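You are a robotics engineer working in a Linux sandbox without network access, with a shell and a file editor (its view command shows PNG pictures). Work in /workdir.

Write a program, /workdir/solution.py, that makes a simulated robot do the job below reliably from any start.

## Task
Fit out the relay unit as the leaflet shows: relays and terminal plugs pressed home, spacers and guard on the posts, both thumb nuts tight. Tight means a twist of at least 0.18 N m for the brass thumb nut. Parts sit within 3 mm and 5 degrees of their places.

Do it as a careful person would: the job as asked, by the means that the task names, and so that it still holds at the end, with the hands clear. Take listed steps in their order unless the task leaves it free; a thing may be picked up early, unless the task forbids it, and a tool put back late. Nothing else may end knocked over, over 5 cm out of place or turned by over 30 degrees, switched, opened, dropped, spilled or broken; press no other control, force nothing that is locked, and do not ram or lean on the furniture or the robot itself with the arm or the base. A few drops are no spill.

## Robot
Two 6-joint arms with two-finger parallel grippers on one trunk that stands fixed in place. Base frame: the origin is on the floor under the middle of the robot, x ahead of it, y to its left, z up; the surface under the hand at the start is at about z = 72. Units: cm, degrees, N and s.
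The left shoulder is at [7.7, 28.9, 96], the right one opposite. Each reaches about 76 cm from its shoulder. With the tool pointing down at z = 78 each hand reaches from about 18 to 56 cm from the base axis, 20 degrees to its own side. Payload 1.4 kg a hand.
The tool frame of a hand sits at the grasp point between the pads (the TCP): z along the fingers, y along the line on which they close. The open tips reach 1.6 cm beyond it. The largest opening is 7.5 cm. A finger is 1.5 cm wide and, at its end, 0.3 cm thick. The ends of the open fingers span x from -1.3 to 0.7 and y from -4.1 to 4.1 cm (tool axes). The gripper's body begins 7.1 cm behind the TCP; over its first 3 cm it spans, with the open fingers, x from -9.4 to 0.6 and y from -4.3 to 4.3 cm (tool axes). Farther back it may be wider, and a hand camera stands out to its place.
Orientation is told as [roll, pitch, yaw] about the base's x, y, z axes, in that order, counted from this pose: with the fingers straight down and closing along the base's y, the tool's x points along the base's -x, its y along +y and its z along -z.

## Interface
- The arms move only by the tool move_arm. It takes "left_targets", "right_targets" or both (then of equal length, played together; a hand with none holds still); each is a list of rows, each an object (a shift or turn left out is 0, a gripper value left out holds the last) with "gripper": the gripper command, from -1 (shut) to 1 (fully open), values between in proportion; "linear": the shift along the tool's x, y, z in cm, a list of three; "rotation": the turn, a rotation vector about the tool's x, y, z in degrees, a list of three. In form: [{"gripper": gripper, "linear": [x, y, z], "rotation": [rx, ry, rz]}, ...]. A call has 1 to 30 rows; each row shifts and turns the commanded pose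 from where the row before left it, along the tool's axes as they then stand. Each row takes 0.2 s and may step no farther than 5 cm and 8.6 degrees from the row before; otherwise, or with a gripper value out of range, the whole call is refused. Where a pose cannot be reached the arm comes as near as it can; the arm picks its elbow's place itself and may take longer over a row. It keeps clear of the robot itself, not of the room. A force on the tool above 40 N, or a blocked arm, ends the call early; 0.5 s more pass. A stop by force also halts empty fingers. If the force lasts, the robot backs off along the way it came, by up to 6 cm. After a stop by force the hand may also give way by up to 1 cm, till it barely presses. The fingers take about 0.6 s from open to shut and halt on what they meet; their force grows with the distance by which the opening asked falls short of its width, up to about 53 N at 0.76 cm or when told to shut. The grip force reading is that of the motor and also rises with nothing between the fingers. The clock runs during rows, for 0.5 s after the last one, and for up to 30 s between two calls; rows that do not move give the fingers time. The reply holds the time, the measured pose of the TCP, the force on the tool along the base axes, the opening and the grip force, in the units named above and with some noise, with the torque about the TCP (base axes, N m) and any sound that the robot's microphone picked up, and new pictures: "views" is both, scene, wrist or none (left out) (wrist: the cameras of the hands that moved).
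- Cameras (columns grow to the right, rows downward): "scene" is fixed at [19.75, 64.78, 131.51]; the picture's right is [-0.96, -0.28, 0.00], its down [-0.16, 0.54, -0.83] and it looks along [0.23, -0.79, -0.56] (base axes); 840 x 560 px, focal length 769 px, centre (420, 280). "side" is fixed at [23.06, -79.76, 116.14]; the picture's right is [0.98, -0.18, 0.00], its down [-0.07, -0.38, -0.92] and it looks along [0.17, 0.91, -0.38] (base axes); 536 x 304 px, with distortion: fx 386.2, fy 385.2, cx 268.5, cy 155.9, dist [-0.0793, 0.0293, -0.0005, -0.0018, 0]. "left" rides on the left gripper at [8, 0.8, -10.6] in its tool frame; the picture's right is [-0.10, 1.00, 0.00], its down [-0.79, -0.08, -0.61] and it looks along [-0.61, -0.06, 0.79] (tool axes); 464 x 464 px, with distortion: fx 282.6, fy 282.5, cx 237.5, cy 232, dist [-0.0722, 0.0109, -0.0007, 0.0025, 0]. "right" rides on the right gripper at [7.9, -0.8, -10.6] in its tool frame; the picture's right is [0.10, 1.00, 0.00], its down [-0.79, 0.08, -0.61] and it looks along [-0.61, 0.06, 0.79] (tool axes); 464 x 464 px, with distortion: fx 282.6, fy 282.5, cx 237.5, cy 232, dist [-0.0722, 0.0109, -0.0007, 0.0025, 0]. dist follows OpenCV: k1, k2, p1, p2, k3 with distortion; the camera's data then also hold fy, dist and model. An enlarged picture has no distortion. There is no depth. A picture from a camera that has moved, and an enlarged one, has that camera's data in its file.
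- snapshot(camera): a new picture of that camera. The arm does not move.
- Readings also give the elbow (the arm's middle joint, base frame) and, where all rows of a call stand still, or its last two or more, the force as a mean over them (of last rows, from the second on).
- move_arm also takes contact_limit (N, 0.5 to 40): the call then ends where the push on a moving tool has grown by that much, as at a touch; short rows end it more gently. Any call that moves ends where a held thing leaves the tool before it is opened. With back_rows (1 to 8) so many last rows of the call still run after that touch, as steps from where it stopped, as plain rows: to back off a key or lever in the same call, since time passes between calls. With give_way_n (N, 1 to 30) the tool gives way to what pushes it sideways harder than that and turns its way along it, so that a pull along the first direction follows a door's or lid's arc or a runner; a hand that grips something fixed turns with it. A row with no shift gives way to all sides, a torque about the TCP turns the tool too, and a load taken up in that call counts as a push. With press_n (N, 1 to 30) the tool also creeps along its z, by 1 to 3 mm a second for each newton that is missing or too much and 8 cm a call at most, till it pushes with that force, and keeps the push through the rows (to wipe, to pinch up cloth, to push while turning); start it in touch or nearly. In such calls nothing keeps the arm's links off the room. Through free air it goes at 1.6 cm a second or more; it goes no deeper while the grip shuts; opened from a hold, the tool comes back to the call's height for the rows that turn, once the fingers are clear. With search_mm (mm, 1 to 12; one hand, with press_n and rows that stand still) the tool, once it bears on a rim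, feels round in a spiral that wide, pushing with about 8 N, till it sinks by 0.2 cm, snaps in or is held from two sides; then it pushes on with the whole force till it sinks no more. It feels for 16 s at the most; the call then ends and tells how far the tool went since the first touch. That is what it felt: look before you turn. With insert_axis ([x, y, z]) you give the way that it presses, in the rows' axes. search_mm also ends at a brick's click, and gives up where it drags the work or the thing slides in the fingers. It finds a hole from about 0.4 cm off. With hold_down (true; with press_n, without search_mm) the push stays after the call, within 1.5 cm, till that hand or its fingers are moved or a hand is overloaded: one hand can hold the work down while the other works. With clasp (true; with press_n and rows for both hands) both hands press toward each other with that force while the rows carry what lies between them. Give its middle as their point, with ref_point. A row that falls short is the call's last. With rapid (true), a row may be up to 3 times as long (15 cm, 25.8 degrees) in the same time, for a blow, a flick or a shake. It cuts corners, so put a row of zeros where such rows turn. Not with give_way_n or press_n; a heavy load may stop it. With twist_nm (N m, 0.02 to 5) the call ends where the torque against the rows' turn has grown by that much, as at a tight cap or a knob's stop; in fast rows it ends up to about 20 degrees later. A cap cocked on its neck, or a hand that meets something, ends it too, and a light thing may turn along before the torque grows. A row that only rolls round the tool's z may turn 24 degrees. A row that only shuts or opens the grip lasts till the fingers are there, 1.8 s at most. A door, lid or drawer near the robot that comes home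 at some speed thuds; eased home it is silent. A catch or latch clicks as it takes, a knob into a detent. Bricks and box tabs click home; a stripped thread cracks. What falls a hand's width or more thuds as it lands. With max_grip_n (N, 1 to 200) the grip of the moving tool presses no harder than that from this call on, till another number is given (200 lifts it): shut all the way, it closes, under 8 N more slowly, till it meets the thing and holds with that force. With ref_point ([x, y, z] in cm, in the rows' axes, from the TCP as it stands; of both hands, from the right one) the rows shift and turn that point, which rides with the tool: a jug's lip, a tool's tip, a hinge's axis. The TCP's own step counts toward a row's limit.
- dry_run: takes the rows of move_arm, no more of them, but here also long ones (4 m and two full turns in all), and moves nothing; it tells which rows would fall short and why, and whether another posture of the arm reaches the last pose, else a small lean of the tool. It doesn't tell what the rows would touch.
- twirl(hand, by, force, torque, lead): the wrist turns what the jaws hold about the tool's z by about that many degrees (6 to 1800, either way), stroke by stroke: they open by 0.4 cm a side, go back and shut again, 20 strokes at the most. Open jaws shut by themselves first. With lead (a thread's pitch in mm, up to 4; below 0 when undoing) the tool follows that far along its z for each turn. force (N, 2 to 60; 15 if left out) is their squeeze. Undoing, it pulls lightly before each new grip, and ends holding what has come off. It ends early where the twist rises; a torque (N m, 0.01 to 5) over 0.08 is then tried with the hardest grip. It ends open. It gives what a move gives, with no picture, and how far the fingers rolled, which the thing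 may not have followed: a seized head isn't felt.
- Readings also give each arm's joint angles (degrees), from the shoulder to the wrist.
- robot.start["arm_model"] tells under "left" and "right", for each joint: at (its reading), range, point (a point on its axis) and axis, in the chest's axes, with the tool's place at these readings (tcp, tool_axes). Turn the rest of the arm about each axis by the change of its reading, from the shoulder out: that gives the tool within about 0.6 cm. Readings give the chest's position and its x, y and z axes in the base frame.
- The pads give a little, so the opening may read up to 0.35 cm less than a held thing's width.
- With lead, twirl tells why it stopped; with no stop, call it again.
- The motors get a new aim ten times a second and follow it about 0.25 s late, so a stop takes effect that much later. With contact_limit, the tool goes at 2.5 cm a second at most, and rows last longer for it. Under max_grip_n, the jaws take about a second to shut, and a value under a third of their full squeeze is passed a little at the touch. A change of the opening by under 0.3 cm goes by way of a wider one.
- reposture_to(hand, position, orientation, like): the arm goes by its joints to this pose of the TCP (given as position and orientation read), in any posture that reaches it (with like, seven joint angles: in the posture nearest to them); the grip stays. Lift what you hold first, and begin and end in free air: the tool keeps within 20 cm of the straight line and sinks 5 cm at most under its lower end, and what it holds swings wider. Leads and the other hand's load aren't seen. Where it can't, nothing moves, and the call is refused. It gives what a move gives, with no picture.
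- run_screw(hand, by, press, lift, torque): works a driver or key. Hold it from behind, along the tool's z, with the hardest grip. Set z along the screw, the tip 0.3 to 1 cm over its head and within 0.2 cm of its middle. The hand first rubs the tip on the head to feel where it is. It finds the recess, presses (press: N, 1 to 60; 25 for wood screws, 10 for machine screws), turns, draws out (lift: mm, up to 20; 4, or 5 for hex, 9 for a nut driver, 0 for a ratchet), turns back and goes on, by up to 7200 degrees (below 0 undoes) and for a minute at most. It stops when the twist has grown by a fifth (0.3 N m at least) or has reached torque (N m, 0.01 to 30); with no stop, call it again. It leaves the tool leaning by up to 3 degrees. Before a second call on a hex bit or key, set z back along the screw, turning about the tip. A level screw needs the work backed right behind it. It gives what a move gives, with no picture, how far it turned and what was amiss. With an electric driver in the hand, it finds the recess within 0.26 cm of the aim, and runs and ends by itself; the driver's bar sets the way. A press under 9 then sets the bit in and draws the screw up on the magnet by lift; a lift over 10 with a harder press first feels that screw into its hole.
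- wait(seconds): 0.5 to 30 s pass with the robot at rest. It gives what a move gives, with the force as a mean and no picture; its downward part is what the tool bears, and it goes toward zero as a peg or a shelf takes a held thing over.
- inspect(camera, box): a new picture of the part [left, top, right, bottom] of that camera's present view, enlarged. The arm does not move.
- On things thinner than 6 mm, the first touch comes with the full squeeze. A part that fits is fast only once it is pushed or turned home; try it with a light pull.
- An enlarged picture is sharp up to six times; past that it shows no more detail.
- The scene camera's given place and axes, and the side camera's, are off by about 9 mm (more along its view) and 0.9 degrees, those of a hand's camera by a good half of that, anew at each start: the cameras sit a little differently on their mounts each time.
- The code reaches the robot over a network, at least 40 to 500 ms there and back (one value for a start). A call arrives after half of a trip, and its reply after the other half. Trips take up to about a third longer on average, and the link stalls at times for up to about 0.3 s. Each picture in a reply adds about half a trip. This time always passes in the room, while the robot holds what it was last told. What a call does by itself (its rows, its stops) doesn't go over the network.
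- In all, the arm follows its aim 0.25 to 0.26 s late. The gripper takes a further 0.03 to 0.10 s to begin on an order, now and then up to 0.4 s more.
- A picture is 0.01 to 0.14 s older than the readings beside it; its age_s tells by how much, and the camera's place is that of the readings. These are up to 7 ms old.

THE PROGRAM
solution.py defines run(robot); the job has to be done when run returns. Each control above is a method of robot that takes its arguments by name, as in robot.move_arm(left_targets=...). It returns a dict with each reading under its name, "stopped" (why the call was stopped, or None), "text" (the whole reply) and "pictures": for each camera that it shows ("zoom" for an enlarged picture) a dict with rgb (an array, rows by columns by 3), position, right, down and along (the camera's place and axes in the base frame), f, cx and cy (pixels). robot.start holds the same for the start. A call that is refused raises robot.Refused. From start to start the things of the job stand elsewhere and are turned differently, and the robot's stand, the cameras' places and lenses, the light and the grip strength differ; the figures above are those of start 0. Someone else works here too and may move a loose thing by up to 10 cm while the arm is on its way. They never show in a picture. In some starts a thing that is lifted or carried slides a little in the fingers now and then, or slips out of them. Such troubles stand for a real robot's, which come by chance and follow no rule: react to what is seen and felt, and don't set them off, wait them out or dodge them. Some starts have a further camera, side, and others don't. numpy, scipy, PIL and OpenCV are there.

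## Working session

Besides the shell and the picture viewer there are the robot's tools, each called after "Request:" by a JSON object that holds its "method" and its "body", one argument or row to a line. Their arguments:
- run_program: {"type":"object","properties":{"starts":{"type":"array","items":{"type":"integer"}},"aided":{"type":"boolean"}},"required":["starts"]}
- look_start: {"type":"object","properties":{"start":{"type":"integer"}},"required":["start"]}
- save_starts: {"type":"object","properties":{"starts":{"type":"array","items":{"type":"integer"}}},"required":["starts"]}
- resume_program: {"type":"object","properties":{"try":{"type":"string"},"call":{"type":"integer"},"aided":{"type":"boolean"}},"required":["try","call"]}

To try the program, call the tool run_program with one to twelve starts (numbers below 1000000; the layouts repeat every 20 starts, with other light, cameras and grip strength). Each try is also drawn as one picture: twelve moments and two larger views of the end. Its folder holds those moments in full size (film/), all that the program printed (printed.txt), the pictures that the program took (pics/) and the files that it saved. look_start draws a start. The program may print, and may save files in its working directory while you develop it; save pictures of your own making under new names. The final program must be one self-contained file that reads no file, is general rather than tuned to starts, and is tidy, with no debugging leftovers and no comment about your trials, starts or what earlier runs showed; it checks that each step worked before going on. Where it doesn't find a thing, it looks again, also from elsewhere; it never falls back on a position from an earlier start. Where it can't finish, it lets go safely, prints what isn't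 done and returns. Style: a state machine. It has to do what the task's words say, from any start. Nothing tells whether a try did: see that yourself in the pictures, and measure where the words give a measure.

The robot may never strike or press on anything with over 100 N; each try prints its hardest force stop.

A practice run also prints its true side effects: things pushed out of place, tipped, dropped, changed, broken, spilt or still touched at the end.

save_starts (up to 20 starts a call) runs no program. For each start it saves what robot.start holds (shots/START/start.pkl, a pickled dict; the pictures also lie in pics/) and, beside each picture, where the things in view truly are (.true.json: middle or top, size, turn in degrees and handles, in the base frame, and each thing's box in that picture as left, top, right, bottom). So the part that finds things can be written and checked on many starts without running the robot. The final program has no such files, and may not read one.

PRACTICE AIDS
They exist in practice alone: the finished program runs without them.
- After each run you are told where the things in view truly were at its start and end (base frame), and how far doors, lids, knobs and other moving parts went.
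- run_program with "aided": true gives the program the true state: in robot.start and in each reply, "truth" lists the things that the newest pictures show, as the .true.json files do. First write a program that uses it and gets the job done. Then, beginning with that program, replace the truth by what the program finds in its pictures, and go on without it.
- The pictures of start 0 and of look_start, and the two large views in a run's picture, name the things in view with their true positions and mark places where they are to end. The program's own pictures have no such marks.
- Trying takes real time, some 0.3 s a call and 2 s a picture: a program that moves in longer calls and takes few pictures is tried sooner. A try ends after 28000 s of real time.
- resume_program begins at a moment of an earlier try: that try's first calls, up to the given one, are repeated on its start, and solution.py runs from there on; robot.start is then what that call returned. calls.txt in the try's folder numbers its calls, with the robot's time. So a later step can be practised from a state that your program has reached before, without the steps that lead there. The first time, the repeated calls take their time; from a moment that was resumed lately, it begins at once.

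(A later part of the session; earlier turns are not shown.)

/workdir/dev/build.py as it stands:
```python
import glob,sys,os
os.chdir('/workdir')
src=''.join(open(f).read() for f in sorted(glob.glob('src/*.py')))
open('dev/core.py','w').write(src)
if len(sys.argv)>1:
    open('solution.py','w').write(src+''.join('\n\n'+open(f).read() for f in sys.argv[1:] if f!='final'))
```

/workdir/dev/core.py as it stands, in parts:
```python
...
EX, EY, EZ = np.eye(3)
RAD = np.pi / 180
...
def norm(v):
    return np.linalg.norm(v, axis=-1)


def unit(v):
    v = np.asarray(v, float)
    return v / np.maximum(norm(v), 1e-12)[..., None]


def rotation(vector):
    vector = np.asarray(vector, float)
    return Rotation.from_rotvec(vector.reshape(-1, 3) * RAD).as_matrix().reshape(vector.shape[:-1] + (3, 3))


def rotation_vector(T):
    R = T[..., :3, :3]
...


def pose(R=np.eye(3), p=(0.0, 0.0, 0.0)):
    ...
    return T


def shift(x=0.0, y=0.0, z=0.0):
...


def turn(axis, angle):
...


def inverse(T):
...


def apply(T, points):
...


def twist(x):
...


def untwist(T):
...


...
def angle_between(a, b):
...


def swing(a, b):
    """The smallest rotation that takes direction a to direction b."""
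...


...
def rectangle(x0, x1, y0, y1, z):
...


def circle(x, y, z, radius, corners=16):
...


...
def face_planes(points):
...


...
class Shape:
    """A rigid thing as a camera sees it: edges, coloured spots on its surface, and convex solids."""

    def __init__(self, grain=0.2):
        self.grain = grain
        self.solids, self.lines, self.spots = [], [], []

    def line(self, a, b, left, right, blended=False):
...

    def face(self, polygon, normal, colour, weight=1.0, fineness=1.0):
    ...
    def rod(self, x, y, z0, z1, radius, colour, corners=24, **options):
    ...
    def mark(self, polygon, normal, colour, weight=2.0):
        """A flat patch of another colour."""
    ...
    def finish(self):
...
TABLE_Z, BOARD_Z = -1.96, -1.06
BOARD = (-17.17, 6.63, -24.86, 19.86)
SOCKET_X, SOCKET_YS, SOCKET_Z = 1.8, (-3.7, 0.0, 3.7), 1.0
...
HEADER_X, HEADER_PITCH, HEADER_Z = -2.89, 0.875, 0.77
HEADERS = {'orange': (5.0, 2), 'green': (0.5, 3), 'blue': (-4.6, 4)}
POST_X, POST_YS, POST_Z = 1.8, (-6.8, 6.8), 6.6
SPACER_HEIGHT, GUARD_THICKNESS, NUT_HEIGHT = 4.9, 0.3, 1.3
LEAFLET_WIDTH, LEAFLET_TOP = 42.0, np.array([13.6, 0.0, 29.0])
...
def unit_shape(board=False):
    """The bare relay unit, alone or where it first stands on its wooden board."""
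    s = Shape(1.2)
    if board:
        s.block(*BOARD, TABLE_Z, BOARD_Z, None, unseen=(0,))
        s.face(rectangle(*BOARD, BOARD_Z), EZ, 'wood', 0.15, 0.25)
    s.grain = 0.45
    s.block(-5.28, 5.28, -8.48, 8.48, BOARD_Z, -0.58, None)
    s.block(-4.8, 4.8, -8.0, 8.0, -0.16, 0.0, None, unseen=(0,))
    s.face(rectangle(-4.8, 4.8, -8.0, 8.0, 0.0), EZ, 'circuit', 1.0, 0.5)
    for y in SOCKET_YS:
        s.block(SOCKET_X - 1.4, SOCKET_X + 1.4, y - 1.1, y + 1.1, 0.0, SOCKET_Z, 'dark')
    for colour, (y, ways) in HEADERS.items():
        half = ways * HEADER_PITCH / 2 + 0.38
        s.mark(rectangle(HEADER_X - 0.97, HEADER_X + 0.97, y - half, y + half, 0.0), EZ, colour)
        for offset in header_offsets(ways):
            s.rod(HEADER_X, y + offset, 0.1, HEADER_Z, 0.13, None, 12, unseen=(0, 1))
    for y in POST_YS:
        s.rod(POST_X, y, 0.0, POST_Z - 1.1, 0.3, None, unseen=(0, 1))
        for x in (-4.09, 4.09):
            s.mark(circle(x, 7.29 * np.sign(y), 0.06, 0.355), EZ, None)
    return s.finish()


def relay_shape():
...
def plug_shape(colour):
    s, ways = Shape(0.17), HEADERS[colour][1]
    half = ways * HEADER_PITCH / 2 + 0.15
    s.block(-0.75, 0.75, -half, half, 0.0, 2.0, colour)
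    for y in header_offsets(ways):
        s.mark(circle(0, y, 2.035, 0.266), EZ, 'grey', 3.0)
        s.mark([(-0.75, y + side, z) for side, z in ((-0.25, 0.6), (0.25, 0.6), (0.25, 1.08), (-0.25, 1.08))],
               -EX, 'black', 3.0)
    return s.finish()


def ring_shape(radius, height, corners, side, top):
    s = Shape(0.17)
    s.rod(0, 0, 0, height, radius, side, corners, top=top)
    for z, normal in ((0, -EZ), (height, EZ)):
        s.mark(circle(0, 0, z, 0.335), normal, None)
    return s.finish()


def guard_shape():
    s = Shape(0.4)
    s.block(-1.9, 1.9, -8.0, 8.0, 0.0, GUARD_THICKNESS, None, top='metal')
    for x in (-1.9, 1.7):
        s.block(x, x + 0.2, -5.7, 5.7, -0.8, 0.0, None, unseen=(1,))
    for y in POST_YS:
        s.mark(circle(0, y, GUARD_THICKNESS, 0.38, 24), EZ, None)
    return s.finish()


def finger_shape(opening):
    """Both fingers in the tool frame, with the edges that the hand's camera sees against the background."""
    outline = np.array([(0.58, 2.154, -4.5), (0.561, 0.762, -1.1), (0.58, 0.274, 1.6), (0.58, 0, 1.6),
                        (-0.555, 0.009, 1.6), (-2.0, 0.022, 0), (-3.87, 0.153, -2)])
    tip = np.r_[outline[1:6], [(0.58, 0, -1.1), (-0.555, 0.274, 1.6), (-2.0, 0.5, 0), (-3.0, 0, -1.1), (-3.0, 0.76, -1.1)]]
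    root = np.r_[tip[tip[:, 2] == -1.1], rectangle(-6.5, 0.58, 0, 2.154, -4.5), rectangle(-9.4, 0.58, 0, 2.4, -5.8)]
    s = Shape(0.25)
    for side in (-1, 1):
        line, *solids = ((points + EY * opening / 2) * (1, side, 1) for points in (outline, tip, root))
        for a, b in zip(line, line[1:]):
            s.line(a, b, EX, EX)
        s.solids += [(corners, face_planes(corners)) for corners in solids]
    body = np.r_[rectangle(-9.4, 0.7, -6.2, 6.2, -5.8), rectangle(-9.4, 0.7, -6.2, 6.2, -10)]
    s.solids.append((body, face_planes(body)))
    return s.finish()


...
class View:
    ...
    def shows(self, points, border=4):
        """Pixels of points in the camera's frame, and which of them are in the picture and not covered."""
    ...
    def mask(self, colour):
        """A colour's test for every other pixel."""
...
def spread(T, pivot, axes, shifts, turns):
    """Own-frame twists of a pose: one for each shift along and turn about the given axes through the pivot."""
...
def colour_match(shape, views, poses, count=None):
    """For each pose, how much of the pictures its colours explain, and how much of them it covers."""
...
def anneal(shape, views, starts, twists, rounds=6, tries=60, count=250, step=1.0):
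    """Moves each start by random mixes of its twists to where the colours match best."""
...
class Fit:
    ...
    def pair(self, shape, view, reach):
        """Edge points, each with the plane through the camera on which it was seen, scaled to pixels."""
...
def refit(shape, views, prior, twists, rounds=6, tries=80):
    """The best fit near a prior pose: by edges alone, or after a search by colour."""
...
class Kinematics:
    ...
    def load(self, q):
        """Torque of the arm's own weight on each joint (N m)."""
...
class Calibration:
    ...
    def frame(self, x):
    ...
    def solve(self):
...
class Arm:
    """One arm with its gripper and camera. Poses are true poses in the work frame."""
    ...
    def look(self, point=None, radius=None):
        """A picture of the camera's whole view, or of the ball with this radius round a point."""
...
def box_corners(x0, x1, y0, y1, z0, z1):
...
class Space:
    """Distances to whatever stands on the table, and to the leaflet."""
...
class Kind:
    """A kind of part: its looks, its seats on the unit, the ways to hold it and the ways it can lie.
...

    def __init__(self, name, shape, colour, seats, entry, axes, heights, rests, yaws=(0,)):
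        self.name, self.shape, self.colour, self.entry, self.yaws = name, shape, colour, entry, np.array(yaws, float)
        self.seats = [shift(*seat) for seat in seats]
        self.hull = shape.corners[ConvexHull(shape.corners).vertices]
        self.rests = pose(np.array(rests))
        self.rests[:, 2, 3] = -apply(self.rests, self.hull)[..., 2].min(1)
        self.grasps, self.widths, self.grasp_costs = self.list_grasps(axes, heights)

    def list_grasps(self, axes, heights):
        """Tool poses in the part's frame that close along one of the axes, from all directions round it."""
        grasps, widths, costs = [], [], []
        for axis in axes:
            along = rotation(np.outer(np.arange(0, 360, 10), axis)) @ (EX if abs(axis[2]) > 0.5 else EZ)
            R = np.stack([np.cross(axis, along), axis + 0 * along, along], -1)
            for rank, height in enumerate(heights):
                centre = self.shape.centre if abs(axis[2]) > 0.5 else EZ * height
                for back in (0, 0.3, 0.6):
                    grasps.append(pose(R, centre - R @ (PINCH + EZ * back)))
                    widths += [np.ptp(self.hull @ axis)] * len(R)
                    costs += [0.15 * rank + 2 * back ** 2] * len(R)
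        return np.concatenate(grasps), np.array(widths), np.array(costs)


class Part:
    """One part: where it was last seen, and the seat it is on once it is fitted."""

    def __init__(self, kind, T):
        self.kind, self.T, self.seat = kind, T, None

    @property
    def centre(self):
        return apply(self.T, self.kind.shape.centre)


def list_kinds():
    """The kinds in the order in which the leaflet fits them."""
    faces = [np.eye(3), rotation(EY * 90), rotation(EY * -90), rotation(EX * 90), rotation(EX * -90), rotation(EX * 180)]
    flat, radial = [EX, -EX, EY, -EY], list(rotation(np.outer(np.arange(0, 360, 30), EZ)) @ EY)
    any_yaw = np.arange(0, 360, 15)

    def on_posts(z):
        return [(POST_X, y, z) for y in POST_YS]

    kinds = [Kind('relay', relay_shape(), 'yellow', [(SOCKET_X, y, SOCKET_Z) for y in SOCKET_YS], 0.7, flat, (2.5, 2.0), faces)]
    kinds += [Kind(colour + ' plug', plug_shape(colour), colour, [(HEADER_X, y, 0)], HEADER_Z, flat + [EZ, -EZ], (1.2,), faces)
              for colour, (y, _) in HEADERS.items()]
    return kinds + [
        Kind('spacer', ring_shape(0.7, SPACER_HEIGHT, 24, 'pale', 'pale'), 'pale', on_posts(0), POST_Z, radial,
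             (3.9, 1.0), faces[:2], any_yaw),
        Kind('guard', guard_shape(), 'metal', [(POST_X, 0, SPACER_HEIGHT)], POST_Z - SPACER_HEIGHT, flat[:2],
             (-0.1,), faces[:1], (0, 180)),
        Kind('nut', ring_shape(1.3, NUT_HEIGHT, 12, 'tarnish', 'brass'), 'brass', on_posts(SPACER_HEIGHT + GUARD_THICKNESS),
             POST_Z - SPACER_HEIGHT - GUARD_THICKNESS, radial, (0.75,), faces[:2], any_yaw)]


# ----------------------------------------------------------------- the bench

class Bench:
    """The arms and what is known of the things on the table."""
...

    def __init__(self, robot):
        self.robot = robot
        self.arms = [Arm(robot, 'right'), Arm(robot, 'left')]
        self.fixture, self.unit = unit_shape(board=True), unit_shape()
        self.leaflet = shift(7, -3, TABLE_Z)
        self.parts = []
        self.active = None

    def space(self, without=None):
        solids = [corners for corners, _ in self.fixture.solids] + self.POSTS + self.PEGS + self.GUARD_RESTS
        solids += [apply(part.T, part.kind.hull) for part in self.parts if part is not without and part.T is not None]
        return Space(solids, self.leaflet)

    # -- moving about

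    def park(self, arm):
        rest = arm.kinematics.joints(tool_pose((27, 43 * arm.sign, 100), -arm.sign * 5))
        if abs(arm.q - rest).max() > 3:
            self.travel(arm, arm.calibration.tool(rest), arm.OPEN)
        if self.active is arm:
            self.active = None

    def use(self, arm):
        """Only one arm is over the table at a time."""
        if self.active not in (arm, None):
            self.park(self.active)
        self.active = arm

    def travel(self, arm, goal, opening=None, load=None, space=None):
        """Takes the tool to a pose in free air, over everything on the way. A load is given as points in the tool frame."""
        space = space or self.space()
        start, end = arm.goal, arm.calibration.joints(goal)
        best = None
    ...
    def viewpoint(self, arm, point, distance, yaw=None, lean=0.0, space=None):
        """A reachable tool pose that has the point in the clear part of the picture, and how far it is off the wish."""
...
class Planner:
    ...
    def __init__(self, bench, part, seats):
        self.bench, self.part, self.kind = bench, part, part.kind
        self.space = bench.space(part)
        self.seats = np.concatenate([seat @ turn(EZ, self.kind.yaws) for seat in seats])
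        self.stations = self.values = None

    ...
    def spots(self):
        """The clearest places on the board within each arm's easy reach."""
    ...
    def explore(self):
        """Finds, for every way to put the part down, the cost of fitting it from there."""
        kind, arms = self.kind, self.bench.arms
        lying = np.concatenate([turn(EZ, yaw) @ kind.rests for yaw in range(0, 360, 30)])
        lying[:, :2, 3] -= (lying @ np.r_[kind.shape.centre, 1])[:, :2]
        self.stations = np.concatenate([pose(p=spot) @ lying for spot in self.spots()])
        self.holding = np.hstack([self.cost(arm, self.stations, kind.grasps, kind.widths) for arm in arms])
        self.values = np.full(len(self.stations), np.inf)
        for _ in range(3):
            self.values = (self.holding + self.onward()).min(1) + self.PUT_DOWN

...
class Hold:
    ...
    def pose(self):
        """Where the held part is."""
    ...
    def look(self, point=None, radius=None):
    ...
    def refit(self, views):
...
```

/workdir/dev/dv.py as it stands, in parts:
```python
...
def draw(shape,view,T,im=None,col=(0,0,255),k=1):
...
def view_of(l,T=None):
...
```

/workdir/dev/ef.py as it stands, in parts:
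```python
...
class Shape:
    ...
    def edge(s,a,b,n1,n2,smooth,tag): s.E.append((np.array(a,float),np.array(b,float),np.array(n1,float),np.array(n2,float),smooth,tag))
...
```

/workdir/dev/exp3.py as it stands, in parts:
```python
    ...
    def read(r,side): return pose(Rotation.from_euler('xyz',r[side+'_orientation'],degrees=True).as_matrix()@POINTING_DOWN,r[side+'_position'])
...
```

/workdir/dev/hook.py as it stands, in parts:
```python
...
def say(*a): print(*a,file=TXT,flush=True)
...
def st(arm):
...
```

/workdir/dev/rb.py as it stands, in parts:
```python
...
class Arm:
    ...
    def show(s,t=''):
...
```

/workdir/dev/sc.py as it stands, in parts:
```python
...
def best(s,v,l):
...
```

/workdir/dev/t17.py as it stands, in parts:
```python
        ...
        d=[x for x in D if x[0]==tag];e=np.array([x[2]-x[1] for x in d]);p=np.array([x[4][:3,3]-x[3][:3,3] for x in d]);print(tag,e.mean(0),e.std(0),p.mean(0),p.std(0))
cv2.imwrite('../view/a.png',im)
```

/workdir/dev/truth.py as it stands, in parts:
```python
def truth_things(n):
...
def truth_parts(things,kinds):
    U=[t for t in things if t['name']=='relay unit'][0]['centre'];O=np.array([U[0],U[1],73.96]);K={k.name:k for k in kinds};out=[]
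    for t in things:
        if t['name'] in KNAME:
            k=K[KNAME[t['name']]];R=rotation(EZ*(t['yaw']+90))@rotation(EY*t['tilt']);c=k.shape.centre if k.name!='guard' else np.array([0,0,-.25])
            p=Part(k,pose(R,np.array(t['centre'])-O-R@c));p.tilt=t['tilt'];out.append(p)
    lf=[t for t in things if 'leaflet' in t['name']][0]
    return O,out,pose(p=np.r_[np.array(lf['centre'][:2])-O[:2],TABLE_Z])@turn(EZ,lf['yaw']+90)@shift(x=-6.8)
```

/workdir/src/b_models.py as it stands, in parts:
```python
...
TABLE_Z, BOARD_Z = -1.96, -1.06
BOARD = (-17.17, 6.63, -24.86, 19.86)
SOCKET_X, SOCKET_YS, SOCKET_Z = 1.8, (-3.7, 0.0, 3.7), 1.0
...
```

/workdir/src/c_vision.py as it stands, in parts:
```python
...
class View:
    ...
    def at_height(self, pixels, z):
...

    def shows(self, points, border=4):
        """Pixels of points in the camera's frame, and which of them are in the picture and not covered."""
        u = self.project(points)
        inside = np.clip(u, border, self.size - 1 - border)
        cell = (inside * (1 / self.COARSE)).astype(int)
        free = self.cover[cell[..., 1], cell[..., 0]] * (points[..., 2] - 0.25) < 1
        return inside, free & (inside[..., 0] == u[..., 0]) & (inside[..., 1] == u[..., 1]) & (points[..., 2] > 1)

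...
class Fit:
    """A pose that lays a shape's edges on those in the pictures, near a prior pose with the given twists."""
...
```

```bash
cd /workdir && python3 - <<'E'
s=open('src/b_models.py').read()
s=s.replace("""        s.rod(POST_X, y, 0.0, POST_Z - 1.1, 0.3, None, unseen=(0, 1))
""","""        s.rod(POST_X, y, 0.0, POST_Z - 0.25, 0.3, None, unseen=(0, 1))
""")
s=s.replace("((-0.25, 0.6), (0.25, 0.6), (0.25, 1.08), (-0.25, 1.08))","((-0.25, 1.08), (0.25, 1.08), (0.25, 1.65), (-0.25, 1.65))")
old=s[s.index('def ring_shape'):s.index('def guard_shape')]
new='''def spacer_shape():
    s = Shape(0.17)
    s.rod(0, 0, 0, SPACER_HEIGHT, 0.7, 'pale')
    for z, normal in ((0, -EZ), (SPACER_HEIGHT, EZ)):
        s.mark(circle(0, 0, z, 0.335), normal, None)
    return s.finish()


def nut_shape():
    s = Shape(0.17)
    s.rod(0, 0, 0, 0.4, 0.7, 'tarnish', unseen=(1,))
    s.rod(0, 0, 0.4, NUT_HEIGHT, 1.3, 'tarnish', 12, top='brass')
    for z, normal in ((0, -EZ), (NUT_HEIGHT, EZ)):
        s.mark(circle(0, 0, z, 0.335), normal, None)
    return s.finish()


'''
s=s.replace(old,new)
s=s.replace('def finger_shape','''def leaflet_shape():
    """The leaflet's panel and the table round its foot, from the middle of its lower edge."""
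    s, half = Shape(0.7), LEAFLET_WIDTH / 2
    up = unit(LEAFLET_TOP)
    normal = np.cross(up, EY)
    s.face(np.array([-half * EY, half * EY, half * EY + 5 * up, 5 * up - half * EY]), normal, 'pale')
    s.face(rectangle(-1.3, 0, -half, half, 0), EZ, 'table', 2.0, 2)
    s.line(-half * EY, half * EY, normal, normal)
    for side in (-1, 1):
        s.face(rectangle(-1.3, 5, side * half, side * (half + 1), 0), EZ, 'table', 4.0, 4)
        s.line(side * half * EY, side * half * EY + 20 * up, normal, normal)
    front = np.array([top + side * half * EY for top in (0 * up, LEAFLET_TOP) for side in (-1, 1)])
    corners = np.r_[front, front - 0.4 * normal]
    s.solids.append((corners, face_planes(corners)))
    return s.finish()


def finger_shape''')
open('src/b_models.py','w').write(s)

s=open('src/g0_kinds.py').read()
old=s[s.index('    def __init__(self, name'):s.index('    def list_grasps')]
new='''    def __init__(self, name, shape, colour, seats, entry, axes, heights, rests, symmetries=(np.eye(3),)):
        self.name, self.shape, self.colour, self.entry = name, shape, colour, entry
        self.seats = [shift(*seat) for seat in seats]
        self.snaps = entry < 1
        self.symmetries = self.turned(np.array(symmetries))
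        self.hull = shape.corners[ConvexHull(shape.corners).vertices]
        self.rests = pose(np.array(rests))
        self.rests[:, :2, 3] = -(self.rests[:, :2, :3] @ shape.centre)
        self.rests[:, 2, 3] = -apply(self.rests, self.hull)[..., 2].min(1)
        self.grasps, self.widths, self.grasp_costs = self.list_grasps(axes, heights)

    def turned(self, R):
        """Turns of the part about its centre, in its own frame."""
        return pose(R, self.shape.centre - R @ self.shape.centre)

    def lying(self, step):
        """The ways to lie on level ground at the origin, at yaws that many degrees apart."""
        return np.concatenate([turn(EZ, yaw) @ self.rests for yaw in range(0, 360, step)])

    def gap(self, A, B):
        """Distance and angle between two poses of the part, but for what symmetry makes the same."""
        centre = self.shape.centre
        if len(self.symmetries) > 2:
            angle = angle_between(A[:3, 2], (B @ self.symmetries)[:, :3, 2]).min()
        else:
            angle = gap(A, B @ self.symmetries)[1].min()
        return norm(apply(A, centre) - apply(B, centre)), angle

'''
s=s.replace(old,new)
old=s[s.index('class Part'):]
new='''class Part:
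    """One part: where it was last seen, and its seat in the unit's frame once it is fitted."""

    def __init__(self, kind, T):
        self.kind, self.T, self.seat = kind, T, None

    @property
    def centre(self):
        return apply(self.T, self.kind.shape.centre)

    @property
    def corners(self):
        return apply(self.T, self.kind.hull)


def list_kinds():
    """The kinds in the order in which the leaflet fits them."""
    over = rotation(EX * 180)
    faces = [np.eye(3), rotation(EY * 90), over, rotation(EY * -90), rotation(EX * 90), rotation(EX * -90)]
    flat, radial = [EX, -EX, EY, -EY], list(rotation(np.outer(np.arange(0, 360, 30), EZ)) @ EY)
    any_yaw = rotation(np.outer(np.arange(0, 360, 15), EZ))

    def on_posts(z):
        return [(POST_X, y, z) for y in POST_YS], POST_Z - z

    sockets = [(SOCKET_X, y, SOCKET_Z) for y in SOCKET_YS]
    kinds = [Kind('relay', relay_shape(), 'yellow', sockets, 0.7, flat, (2.5, 2.0), faces)]
    kinds += [Kind(colour + ' plug', plug_shape(colour), colour, [(HEADER_X, y, 0)], HEADER_Z, flat + [EZ, -EZ], (1.2,), faces)
              for colour, (y, _) in HEADERS.items()]
    return kinds + [
        Kind('spacer', spacer_shape(), 'pale', *on_posts(0), radial, (3.9, 1.0), faces[:2], np.r_[any_yaw, any_yaw @ over]),
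        Kind('guard', guard_shape(), 'metal', [(POST_X, 0, SPACER_HEIGHT)], POST_Z - SPACER_HEIGHT, flat[:2], (-0.1,),
             faces[:1], any_yaw[::12]),
        Kind('nut', nut_shape(), 'brass', *on_posts(SPACER_HEIGHT + GUARD_THICKNESS), radial, (0.95,), faces[:3], any_yaw)]
'''
s=s.replace(old,new)
open('src/g0_kinds.py','w').write(s)

s=open('src/h_plan.py').read()
s=s.replace("np.concatenate([seat @ turn(EZ, self.kind.yaws) for seat in seats])","np.concatenate([seat @ self.kind.symmetries for seat in seats])")
s=s.replace("""        lying = np.concatenate([turn(EZ, yaw) @ kind.rests for yaw in range(0, 360, 30)])
        lying[:, :2, 3] -= (lying @ np.r_[kind.shape.centre, 1])[:, :2]
        self.stations = np.concatenate([pose(p=spot) @ lying for spot in self.spots()])
""","""        self.stations = np.concatenate([pose(p=spot) @ kind.lying(30) for spot in self.spots()])
""")
open('src/h_plan.py','w').write(s)

s=open('src/g1_bench.py').read()
old=s[s.index('    def __init__'):s.index('    # -- moving about')]
new='''    def __init__(self, robot):
        self.robot = robot
        self.arms = [Arm(robot, 'right'), Arm(robot, 'left')]
        self.kinds = list_kinds()
        self.fixture, self.unit, self.panel = unit_shape(board=True), unit_shape(), leaflet_shape()
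        self.place, self.leaflet = np.eye(4), shift(7, -3, TABLE_Z)
        self.parts = []
        self.active = None

    def space(self, without=None):
        solids = [box_corners(*BOARD, TABLE_Z, BOARD_Z)] + self.PEGS + self.GUARD_RESTS
        solids += [apply(self.place, corners) for corners in [corners for corners, _ in self.unit.solids] + self.POSTS]
        return Space(solids + [part.corners for part in self.parts if part is not without], self.leaflet)

    def obstruct(self, view, without=None, unit_too=True):
        """Marks in a picture what the known things hide."""
        view.obstruct(self.panel, self.leaflet)
        if unit_too:
            view.obstruct(self.unit, self.place)
        for part in self.parts:
            if part is not without:
                view.obstruct(part.kind.shape, part.T)
        return view

    def move_unit(self, place):
        """Notes that the unit has slid on the board, with all that is fitted to it."""
        self.place = pose(p=place[:3, 3] * (1, 1, 0)) @ turn(EZ, rotation_vector(place)[2])
        for part in self.parts:
            if part.seat is not None:
                part.T = self.place @ part.seat

'''
s=s.replace(old,new)
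s+='''
    def find_leaflet(self, views):
        grid = pose(p=[(x, y, TABLE_Z) for x in np.arange(7, 15, 0.7) for y in np.arange(-12, 6, 0.7)])
        start = grid[colour_match(self.panel, views, grid, 700)[0].argmax()]
        fit = refit(self.panel, views, start, np.diag([0.6, 0.6, 0.02, 0.1, 0.3, 2.5]))
        if fit.support > 0.4:
            self.leaflet = fit.T
        say('leaflet', untwist(fit.T), 'sup %.2f match %.2f' % (fit.support, fit.match))
        return fit.support > 0.4
'''
open('src/g1_bench.py','w').write(s)
E
cat > src/g2_finder.py <<'E'


# ------------------------------------------------------------- finding parts

class Finder:
    """Finds the loose parts in pictures from above, and tells from close by how one of them lies."""

    TABLE = (-22.0, 20.0, -33.0, 25.0)
    CELL = 0.3
    ORDER = ('metal', 'yellow', 'orange', 'green', 'blue', 'brass', 'pale')
    CUBE = Rotation.create_group('O').as_matrix()

    def __init__(self, bench):
        self.bench = bench
        self.mistakes = []

    def peaks(self, kind, views, space):
        """Places on the ground over which the pictures agree on the kind's colour."""
        x0, x1, y0, y1 = self.TABLE
        grid = np.stack(np.meshgrid(np.arange(x0, x1, self.CELL), np.arange(y0, y1, self.CELL), 0.0), -1)[:, :, 0]
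        grid[..., 2] = space.ground(grid)
        points = grid + EZ * (1.5 if kind.name in ('relay', 'guard') else 0.8)
        total = count = 0.0
        for view in views:
            u, seen = view.shows(apply(inverse(view.T), points), 1)
            u = (u * 0.5).astype(int)
            total, count = total + seen * np.maximum(view.mask(kind.colour)[u[..., 1], u[..., 0]], 0), count + seen
        blur = 2.0 if kind.name == 'guard' else 0.35
        evidence = cv2.GaussianBlur((total / (count + 0.5)).astype(np.float32), (0, 0), blur / self.CELL)
        top = (evidence == cv2.dilate(evidence, np.ones((9, 9)))) & (evidence > 0.15)
        return grid[top][np.argsort(-evidence[top])]

    def guess(self, kind, views, ground, count, tilt):
        """The pose near a place on the ground whose colours match best."""
        shape = kind.shape
        starts = pose(p=ground) @ kind.lying(30)
        if kind.name == 'guard':
            starts = np.concatenate([shift(z=BOARD_Z + z - ground[2]) @ starts for z in (0, 1.2)])
        starts = starts[np.argsort(-colour_match(shape, views, starts, 200)[0])[:count]]
        loose = max(0.5, shape.radius / 4)
        twists = [spread(T, apply(T, shape.centre), np.eye(3), (loose, loose, 0.25), (tilt, tilt, 15)) for T in starts]
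        poses, merits = anneal(shape, views, starts, twists, 7, 50, 200)
        return poses[merits.argmax()]

    def spot(self, kind, views, ground):
        """A part near a place, and how likely it is to be one."""
        centre = ground + EZ
        views = [view for view in views if view.shows(apply(inverse(view.T), centre))[1]] or views
        views = sorted(views, key=lambda view: norm(view.T[:3, 3] - centre))[-6:]
        part = Part(kind, self.guess(kind, views, ground, 6, 6))
        explained, covered = colour_match(kind.shape, views, part.T)
        on_unit = (abs(apply(inverse(self.bench.place), part.centre)[:2]) < (4.8, 8)).all()
        mistaken = sum(other.kind is kind and norm(other.centre - part.centre) < 1.5 for other in self.mistakes)
        return explained / max(covered, 1e-9) - 0.3 * on_unit - 0.2 * mistaken, part

    def list_parts(self, views):
        """Replaces what is known of the loose parts by what these pictures show."""
        bench = self.bench
        bench.parts = [part for part in bench.parts if part.seat is not None]
        space = bench.space()
        for view in views:
            bench.obstruct(view)
        for kind in sorted(bench.kinds, key=lambda kind: self.ORDER.index(kind.colour)):
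            missing = len(kind.seats) - sum(part.kind is kind for part in bench.parts)
            places = self.peaks(kind, views, space)[:missing * 2 + 2] if missing else []
            found = sorted((self.spot(kind, views, place) for place in places), key=lambda pair: -pair[0])
            say('spots', kind.name, ' '.join('%.2f %s' % (merit, part.centre.round(1)) for merit, part in found))
            for merit, part in found:
                if missing and merit > 0 and all(norm(part.centre - other.centre) > 1.5 for other in bench.parts):
                    missing -= 1
                    bench.parts.append(part)
                    for view in views:
                        view.obstruct(kind.shape, part.T)

    def survey(self, round_number=0):
        """Looks over the whole table with both arms, from other angles in each round."""
        bench, views = self.bench, []
        turned = (0, 35, -35)[round_number % 3]
        for arm in sorted(bench.arms, key=lambda arm: arm is not bench.active):
            bench.use(arm)
            space = bench.space()
            for x, y, yaw, lean in ((-13, 4, -30, -5), (-12, 19, 10, -5), (1, 15, 0, 0), (10, 22, -40, 5), (4, 4, -20, 0)):
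                point = np.array([x, y * arm.sign - 3, -1.0])
                tool, _ = bench.viewpoint(arm, point, 30, (yaw + turned) * arm.sign, lean, space)
                if tool is not None:
                    bench.travel(arm, tool, arm.OPEN, space=space)
                    views.append(arm.look())
        return views

    def fuse(self, shape, views, T):
        """Fits a pose in each picture alone, since the cameras are not placed exactly, and averages the fits."""
        centre = apply(T, shape.centre)
        twists = spread(T, centre, np.eye(3), [0.2] * 3, [4] * 3)
        slack = spread(T, centre, np.eye(3), [0.08] * 3, [0.4] * 3)
        fits = [refit(shape, [view], T, twists, 5, 50) for view in views]
        weights = [np.linalg.inv(np.linalg.inv(fit.information + 1e-4 * np.eye(6)) + slack @ slack.T) * fit.support ** 2
                   for fit in fits]
        pull = sum(W @ untwist(inverse(T) @ fit.T) for W, fit in zip(weights, fits))
        T = T @ twist(np.linalg.solve(sum(weights) + np.linalg.inv(twists @ twists.T), pull))
        seen = sum(fit.seen for fit in fits) + 1e-9
        return T, sum(fit.support * fit.seen for fit in fits) / seen, sum(fit.explained for fit in fits)

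    def identify(self, part, views, space):
        """How a part lies: its pose, how well that fits, and by how much it beats the poses that look alike."""
        kind, shape = part.kind, part.kind.shape
        T = self.guess(kind, views, np.r_[part.centre[:2], space.ground(part.centre)], 14, 12)
        starts = []
        for other in [part.T, *(T @ kind.turned(self.CUBE))]:
            if len(starts) < 2 or all(kind.gap(other, start)[1] > 30 for start in starts[1:]):
                starts.append(other)
        twists = [spread(T, apply(T, shape.centre), np.eye(3), [0.3] * 3, [8] * 3) for T in starts]
        poses, merits = anneal(shape, views, starts, twists, 7, 50, 300)
        order = np.argsort(-merits)[:8]
        fits = [self.fuse(shape, views, T) for T in poses[order[merits[order] >= merits.max() - 0.3 * abs(merits.max())]]]
        covered = max(colour_match(shape, views, poses[order[0]])[1], 1e-9)
        ranked = sorted(((support + explained / covered, support, T) for T, support, explained in fits), key=lambda f: -f[0])
        merit, support, T = ranked[0]
        rival = max([other for other, _, pose_ in ranked if kind.gap(T, pose_)[1] > 40], default=0.0)
        return T, support, merit - support, merit - rival

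    def settle(self, kind, T, space):
        """Levels a pose that is all but lying on level ground."""
        centre = apply(T, kind.shape.centre)
        if len(kind.symmetries) > 2 and angle_between(T[:3, 2], EZ * T[2, 2]) > 6:
            T = T @ turn(EZ, np.arctan2(-T[2, 1], -T[2, 0]) / RAD)
        for rest in kind.rests:
            up = T[:3, :3] @ rest[2, :3]
            level = pose(p=centre) @ pose(swing(up, EZ)) @ pose(p=-centre) @ T
            ground = space.ground(centre)
            ground = min((TABLE_Z, BOARD_Z), key=lambda z: abs(z - ground))
            height = apply(level, kind.hull)[:, 2].min() - ground
            if angle_between(up, EZ) < 5 and abs(height) < 0.3:
                return shift(z=-height) @ level
        return T

    def examine(self, part):
        """Looks at a part from several sides till its pose is clear. Tells whether it is there."""
        bench, kind = self.bench, part.kind
        space, ground = bench.space(), bench.space(part)
        side = part.centre[1] + bench.arms[0].calibration.origin[1]
        arm = bench.active if bench.active and side * bench.active.sign > -6 else bench.arms[int(side > 0)]
        bench.use(arm)
        outward = part.centre + arm.calibration.origin - arm.kinematics.base
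        bearing = np.arctan2(outward[1], outward[0]) / RAD
        views, found = [], False
        for yaw, lean in ((-40, 15), (40, 15), (100, 25), (-100, 25), (0, -15)):
            tool, _ = bench.viewpoint(arm, part.centre, 18 + 1.2 * kind.shape.radius, bearing + yaw * arm.sign, lean, space)
            if tool is None:
                continue
            bench.travel(arm, tool, arm.OPEN, space=space)
            views.append(bench.obstruct(arm.look(part.centre, kind.shape.radius + 1.6), part))
            if len(views) > 1:
                T, support, match, lead = self.identify(part, views, ground)
                found = support > 0.45 and match > 0.35
                say('examine', kind.name, [v.n for v in views], untwist(T), 'sup %.2f match %.2f lead %.2f' % (support, match, lead))
                if found:
                    part.T = self.settle(kind, T, ground)
                if (found and lead > 0.1) or (not found and (match < 0.2 or len(views) > 2)):
                    break
        if not found:
            self.mistakes.append(part)
        return found
E
cat > dev/f1.py <<'E'
from dv import *
import core,sys
exec(open('truth.py').read())
core.say=lambda *a: print('   ',*a) if 'v' in sys.argv else None
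class R: pass
for run in sorted(glob.glob('../runs/010_*')):
    n=int(run.split('start')[1])
    if any(a.isdigit() for a in sys.argv) and str(n) not in sys.argv: continue
    L=load(run);r=R();r.start=pickle.load(open(f'../shots/{n%20}/start.pkl','rb'));b=Bench(r);O,TP,LF=truth_parts(truth_things(n),b.kinds)
    U={l['n']:l['camera'] for l in L if l['kind']=='unit'};V=[]
    for l in L:
        if l['kind']=='pic' and l['point'] is None:
            v=view_of(l);v.obstruct(finger_shape(7.5),l['tool']);v.T=U.get(l['n'],v.T);V.append(v)
    t=time.time();ok=b.find_leaflet(V);t1=time.time();f=Finder(b);f.list_parts(V)
    s=f'{n} leaflet {ok} {untwist(inverse(LF)@b.leaflet)[[0,1,5]]} {t1-t:.1f}s {time.time()-t1:.1f}s |'
    for p in TP:
        d=min([norm(q.centre-p.centre) for q in b.parts if q.kind is p.kind],default=99);s+=f' {d:.1f}' if d<1 else f' MISS {p.kind.name} {p.centre} {d:.1f}'
    print(s)
E
sed -i "s/c=k.shape.centre if k.name!='guard' else np.array(\[0,0,-.25\])/c=k.shape.centre/" dev/truth.py; python3 dev/build.py && cd dev && python3 f1.py
```

```text
100 leaflet True [0.17 2.19 0.06] 0.7s 5.2s | MISS spacer [8.70 18.10 0.44] 35.0 MISS spacer [-19.80 4.20 -1.36] 3.3 MISS guard [-11.20 -17.00 0.64] 48.1 0.3 0.2 0.3 0.1 MISS green plug [3.50 -28.10 -0.96] 29.3 0.2 0.2 0.2
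101 leaflet True [0.08 0.69 0.06] 0.6s 4.3s | MISS spacer [-19.60 -7.50 0.44] 31.5 MISS spacer [-17.70 21.20 0.44] 30.2 MISS guard [-11.60 -7.10 -0.26] 31.4 0.2 MISS relay [8.90 2.20 -0.96] 1.1 0.2 0.3 MISS green plug [2.80 13.50 -0.06] 14.2 0.2 0.2 0.3
103 leaflet True [0.15 -1.22 -0.20] 0.6s 4.8s | MISS spacer [-18.20 14.30 0.44] 32.0 MISS spacer [-0.90 15.90 1.34] 15.8 MISS guard [-11.20 -17.00 0.64] 21.7 0.2 0.2 0.2 0.4 MISS green plug [-19.40 -9.80 -0.96] 19.5 0.5 0.1 0.3
104 leaflet True [0.19 1.20 0.37] 0.6s 4.8s | MISS spacer [-9.90 0.60 1.34] 31.9 MISS spacer [11.10 20.80 0.44] 4.4 MISS guard [-11.20 -17.00 0.64] 20.3 0.3 0.3 0.2 0.0 MISS green plug [-0.80 -26.10 -0.36] 27.1 0.3 0.2 0.2
105 leaflet True [0.17 0.44 0.08] 0.6s 4.8s | MISS spacer [-11.00 4.90 1.34] 30.2 MISS spacer [3.00 21.10 0.44] 9.5 MISS guard [-10.60 -13.50 0.64] 24.5 0.4 0.2 0.1 0.2 MISS green plug [7.90 -16.40 -0.36] 20.2 0.9 MISS nut [-3.10 14.50 -0.46] 5.8 0.2
107 leaflet True [0.16 0.55 0.07] 0.5s 4.9s | MISS spacer [8.00 -14.60 0.44] 19.3 MISS spacer [-0.30 -13.70 1.34] 20.3 MISS guard [-11.20 -13.70 0.64] 20.6 0.4 0.1 MISS relay [-5.50 23.40 -0.66] 1.3 0.1 MISS green plug [-19.40 1.20 -1.26] 16.6 0.1 MISS nut [-5.80 -28.10 -1.36] 46.6 MISS nut [8.60 -2.10 -1.36] 20.9
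108 leaflet True [0.26 -0.30 0.32] 0.2s 3.6s | MISS spacer [-5.50 -14.80 1.34] 28.4 MISS spacer [-8.00 21.30 0.44] 16.0 MISS guard [-11.20 -17.00 0.64] 21.1 0.2 MISS relay [-12.40 -4.20 1.04] 12.4 0.2 0.1 MISS green plug [0.00 -25.90 -0.36] 26.0 0.2 MISS nut [7.70 -16.30 -1.16] 30.5 0.4
109 leaflet True [0.23 -0.00 0.30] 0.6s 4.9s | MISS spacer [-18.50 -9.20 0.44] 44.9 MISS spacer [-13.70 -4.70 1.34] 38.4 MISS guard [-11.90 -17.00 0.64] 22.7 0.1 0.2 MISS relay [9.10 16.10 -0.66] 11.4 0.1 MISS green plug [3.80 21.90 -1.26] 22.5 0.2 MISS nut [-19.90 -0.50 -1.36] 34.4 0.2
110 leaflet True [0.26 0.40 0.54] 0.5s 4.6s | MISS spacer [-8.60 9.60 1.34] 23.6 MISS spacer [-13.40 3.20 1.34] 17.1 MISS guard [-11.20 -17.00 0.64] 21.3 0.2 0.3 0.3 0.1 MISS green plug [7.70 11.50 -0.36] 15.4 0.0 0.2 0.2
111 leaflet True [0.19 1.10 0.12] 0.5s 4.4s | MISS spacer [14.60 21.60 0.44] 3.8 MISS spacer [-4.70 -20.50 1.34] 9.6 MISS guard [-11.20 -17.00 0.64] 47.9 0.2 0.3 0.2 0.1 MISS green plug [-16.90 -24.50 -0.06] 28.5 0.6 MISS nut [7.60 -13.40 -0.96] 19.6 0.1
112 leaflet True [0.21 0.08 0.30] 0.6s 4.5s | MISS spacer [-11.20 6.00 1.34] 22.7 MISS spacer [-18.10 18.20 0.44] 31.2 MISS guard [-8.70 -14.60 0.24] 20.8 0.4 0.3 0.1 0.2 MISS green plug [2.50 -21.70 -0.06] 23.1 0.3 0.2 0.2
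114 leaflet True [0.28 0.55 0.03] 0.6s 4.4s | MISS spacer [-1.40 15.50 1.34] 31.4 MISS spacer [-10.00 15.60 1.34] 30.0 MISS guard [-11.80 -16.80 0.64] 23.7 0.1 0.3 0.2 0.2 MISS green plug [-0.30 -28.30 -0.96] 29.1 0.2 MISS nut [-18.50 -10.00 -1.36] 20.4 0.4
```

```bash
cd /workdir/dev && cat > f2.py <<'E'
from dv import *
import core,sys
exec(open('truth.py').read())
core.say=print
class R: pass
n=int(sys.argv[1]);run=f'../runs/010_start{n}'
L=load(run);r=R();r.start=pickle.load(open(f'../shots/{n%20}/start.pkl','rb'));b=Bench(r);O,TP,LF=truth_parts(truth_things(n),b.kinds)
U={l['n']:l['camera'] for l in L if l['kind']=='unit'};V=[]
for l in L:
    if l['kind']=='pic' and l['point'] is None:
        v=view_of(l);v.obstruct(finger_shape(7.5),l['tool']);v.T=U.get(l['n'],v.T);V.append(v)
b.find_leaflet(V);print(untwist(LF))
# top view of the table plane
xs=np.arange(32,-26,-.1);ys=np.arange(30,-38,-.1);G=np.stack(np.meshgrid(xs,ys,TABLE_Z,indexing='ij'),-1)[:,:,0];st=[]
for v in V:
    u,s=v.shows(apply(inverse(v.T),G));im=cv2.remap(v.rgb,u.astype(np.float32),None,1).astype(np.float32);im[~s]=np.nan;st.append(im)
top=np.nan_to_num(np.nanmedian(st,0)).astype(np.uint8)[:,:,::-1].copy()
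for x in range(-25,32,5): cv2.putText(top,str(x),(0,int((32-x)*10)+4),0,.4,(0,0,255));cv2.line(top,(25,int((32-x)*10)),(40,int((32-x)*10)),(0,0,255))
for y in range(-35,30,5): cv2.putText(top,str(y),(int((30-y)*10)-8,575),0,.4,(0,0,255));cv2.line(top,(int((30-y)*10),545),(int((30-y)*10),560),(0,0,255))
ims=[draw(b.panel,V[i],LF,draw(b.panel,V[i],b.leaflet),(0,255,0)) for i in(3,8,12,17)]
a=cv2.resize(np.vstack([np.hstack(ims[:2]),np.hstack(ims[2:])]),(800,800),interpolation=cv2.INTER_AREA);cv2.imwrite('../view/a.png',np.hstack([np.pad(top,((0,220),(0,0),(0,0))),a]))
E
python3 f2.py 100 2>&1 | grep -v -i warn
```

```text
  top=np.nan_to_num(np.nanmedian(st,0)).astype(np.uint8)[:,:,::-1].copy()
leaflet [11.57 -0.31 -1.96 -0.01 -0.01 0.06] sup 0.62 match 0.59
[11.40 -2.50 -1.96 0.00 0.00 0.00]
```

View /workdir/view/a.png

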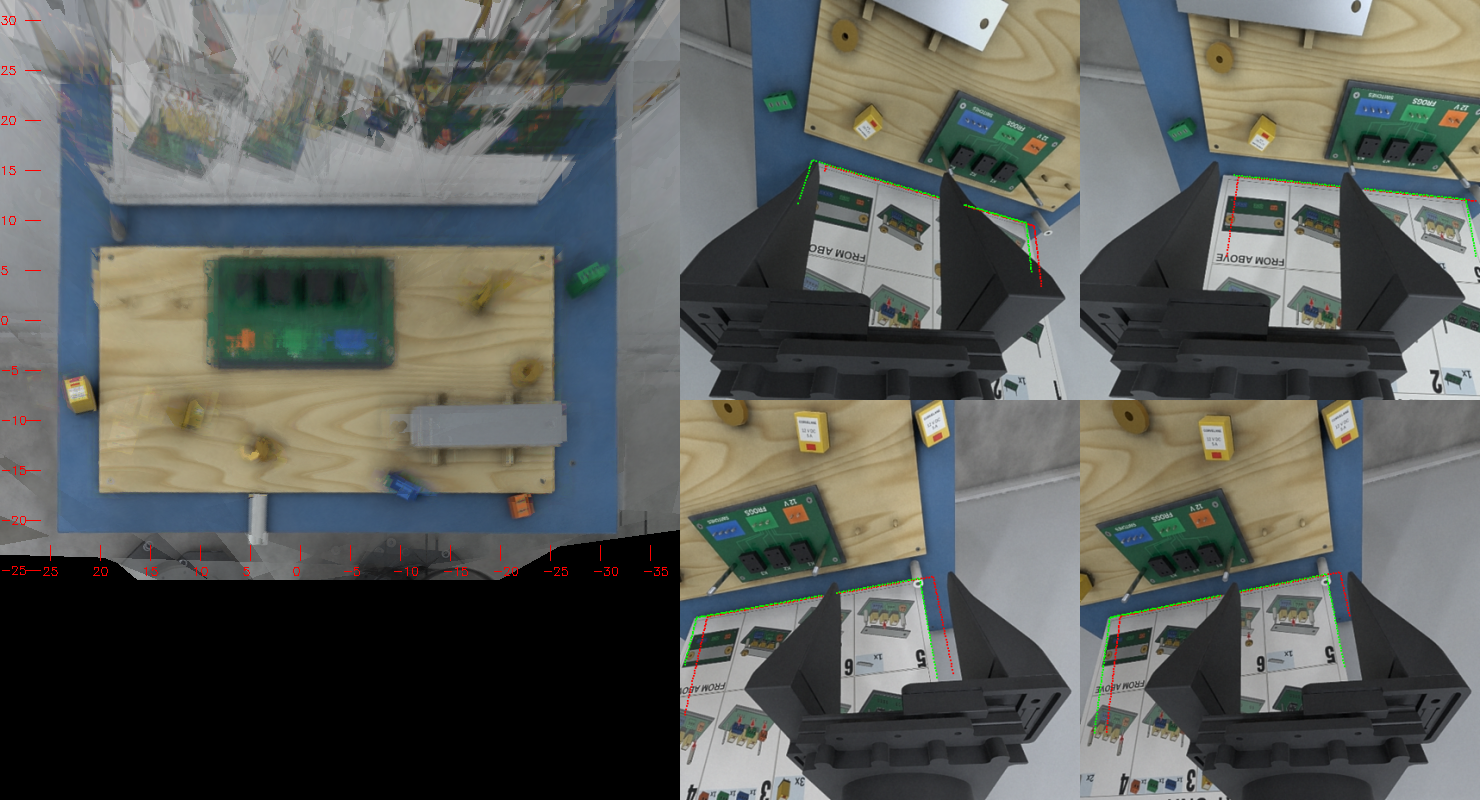

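```bash
cd /workdir && python3 - <<'E'
s=open('src/b_models.py').read()
old=s[s.index("    s.face(np.array([-half * EY"):s.index("    front = np.array([top")]
new='''    s.face(np.array([-half * EY, half * EY, half * EY + up, up - half * EY]), normal, 'pale', 0.5)
    s.face(rectangle(-1, 0, -half, half, 0), EZ, 'table', 0.5)
    s.line(-half * EY, half * EY, normal, normal)
    for side in (-1, 1):
        end, inside = side * half * EY, side * (half - 1.5) * EY
        s.face(np.array([end, inside, inside + 4 * up, end + 4 * up]), normal, 'pale', 3.0, 4)
        s.face(rectangle(0, 4, side * half, side * (half + 1.5), 0), EZ, 'table', 3.0, 4)
        s.line(end, end + 20 * up, normal, normal)
'''
s=s.replace(old,new).replace("BOARD = (-17.17","TABLE = (-21.2, 27.5, -31.7, 24.2)\nBOARD = (-17.17")
open('src/b_models.py','w').write(s)
s=open('src/g1_bench.py').read()
s=s.replace("""        start = grid[colour_match(self.panel, views, grid, 700)[0].argmax()]
        fit = refit(self.panel, views, start, np.diag([0.6, 0.6, 0.02, 0.1, 0.3, 2.5]))
""","""        grid = np.concatenate([grid @ turn(EZ, yaw) for yaw in (-3, -1, 1, 3)])
        explained, covered = colour_match(self.panel, views, grid)
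        start = grid[(explained / (covered + 0.1 * covered.mean())).argmax()]
        fit = Fit(self.panel, views, start, start, np.diag([0.6, 0.6, 0.02, 0.1, 0.3, 2.5]), (9, 6, 4, 3))
""")
open('src/g1_bench.py','w').write(s)
s=open('src/c_vision.py').read()
s=s.replace('''    def shows(self''','''    def keep_to_table(self):
        """Leaves in sight only what has nothing but the bare table or board behind it."""
        rows, columns = self.cover.shape
        pixels = (np.stack(np.meshgrid(np.arange(columns), np.arange(rows)), -1) + 0.5) * self.COARSE
        x, y, _ = np.moveaxis(self.at_height(pixels, TABLE_Z), -1, 0)
        other = (self.cover > 0) | (x < TABLE[0]) | (x > TABLE[1]) | (y < TABLE[2]) | (y > TABLE[3])
        self.cover[cv2.dilate(other.astype(np.uint8), cv2.getStructuringElement(cv2.MORPH_CROSS, (3, 3))) > 0] = 1

    def shows(self''')
open('src/c_vision.py','w').write(s)
s=open('src/g2_finder.py').read()
s=s.replace("    TABLE = (-22.0, 20.0, -33.0, 25.0)\n","").replace("self.TABLE","TABLE")
s=s.replace("""            bench.obstruct(view)
        for kind""","""            bench.obstruct(view).keep_to_table()
        for kind""")
open('src/g2_finder.py','w').write(s)
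E
sed -i 's/shift(x=-6.8)/shift(x=-6.6)/' dev/truth.py; python3 dev/build.py && cd dev && python3 f1.py
```

```text
100 leaflet True [-0.02 0.07 0.07] 0.6s 3.1s | MISS spacer [8.70 18.10 0.44] 38.1 MISS spacer [-19.80 4.20 -1.36] 20.3 0.3 0.2 0.7 0.2 0.1 0.8 0.2 0.2 MISS nut [-5.70 -22.10 -0.46] 26.9
101 leaflet True [-0.12 0.03 0.09] 0.6s 2.5s | MISS spacer [-19.60 -7.50 0.44] 9.3 MISS spacer [-17.70 21.20 0.44] 28.1 MISS guard [-11.60 -7.10 -0.26] 1.1 0.1 0.2 0.2 0.3 0.2 0.2 0.2 0.3
103 leaflet True [-0.04 -0.35 -0.21] 0.7s 3.0s | MISS spacer [-18.20 14.30 0.44] 28.0 MISS spacer [-0.90 15.90 1.34] 31.0 0.4 0.4 0.1 0.4 0.3 0.2 0.9 MISS nut [-4.30 -27.00 -1.36] 14.4 0.3
104 leaflet True [-0.00 0.03 0.35] 0.7s 3.4s | MISS spacer [-9.90 0.60 1.34] 14.3 MISS spacer [11.10 20.80 0.44] 16.0 0.1 0.4 0.2 0.2 0.1 MISS green plug [-0.80 -26.10 -0.36] 1.1 0.2 MISS nut [-18.20 4.30 -1.16] 13.4 0.2
105 leaflet True [-0.03 0.14 0.11] 0.7s 4.0s | MISS spacer [-11.00 4.90 1.34] 21.2 0.4 0.2 0.2 0.2 0.2 0.2 0.3 0.1 0.2 0.3
107 leaflet True [-0.03 0.11 0.11] 0.8s 3.8s | MISS spacer [8.00 -14.60 0.44] 20.3 MISS spacer [-0.30 -13.70 1.34] 11.9 0.2 0.2 0.1 0.8 0.1 0.2 0.3 0.2 0.1
108 leaflet True [0.08 -0.29 0.33] 0.3s 2.4s | MISS spacer [-5.50 -14.80 1.34] 6.8 MISS spacer [-8.00 21.30 0.44] 36.0 0.3 0.2 MISS relay [-12.40 -4.20 1.04] 12.4 0.2 0.2 1.0 0.4 MISS nut [7.70 -16.30 -1.16] 23.6 0.2
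109 leaflet True [0.03 -0.05 0.30] 0.7s 3.4s | 0.1 MISS spacer [-13.70 -4.70 1.34] 6.6 0.2 0.2 0.1 0.5 0.1 0.3 0.2 0.4 0.2
110 leaflet True [0.07 -0.40 0.54] 0.7s 3.3s | MISS spacer [-8.60 9.60 1.34] 23.6 MISS spacer [-13.40 3.20 1.34] 17.1 0.0 0.3 0.3 0.2 0.1 0.7 0.1 0.2 0.2
111 leaflet True [-0.00 0.18 0.16] 0.7s 3.4s | MISS spacer [14.60 21.60 0.44] 44.0 MISS spacer [-4.70 -20.50 1.34] 7.9 0.2 0.3 0.5 0.3 0.2 0.3 0.5 MISS nut [7.60 -13.40 -0.96] 26.9 0.2
112 leaflet True [0.02 -0.29 0.30] 0.6s 3.2s | MISS spacer [-11.20 6.00 1.34] 20.9 MISS spacer [-18.10 18.20 0.44] 34.2 0.5 0.3 0.2 0.2 0.3 0.3 0.3 0.2 0.2
114 leaflet True [0.09 0.21 0.05] 0.7s 3.4s | MISS spacer [-1.40 15.50 1.34] 20.1 MISS spacer [-10.00 15.60 1.34] 28.7 0.4 MISS relay [-18.10 22.30 0.14] 8.5 0.3 0.2 0.2 0.6 0.1 MISS nut [-18.50 -10.00 -1.36] 17.9 0.5
```

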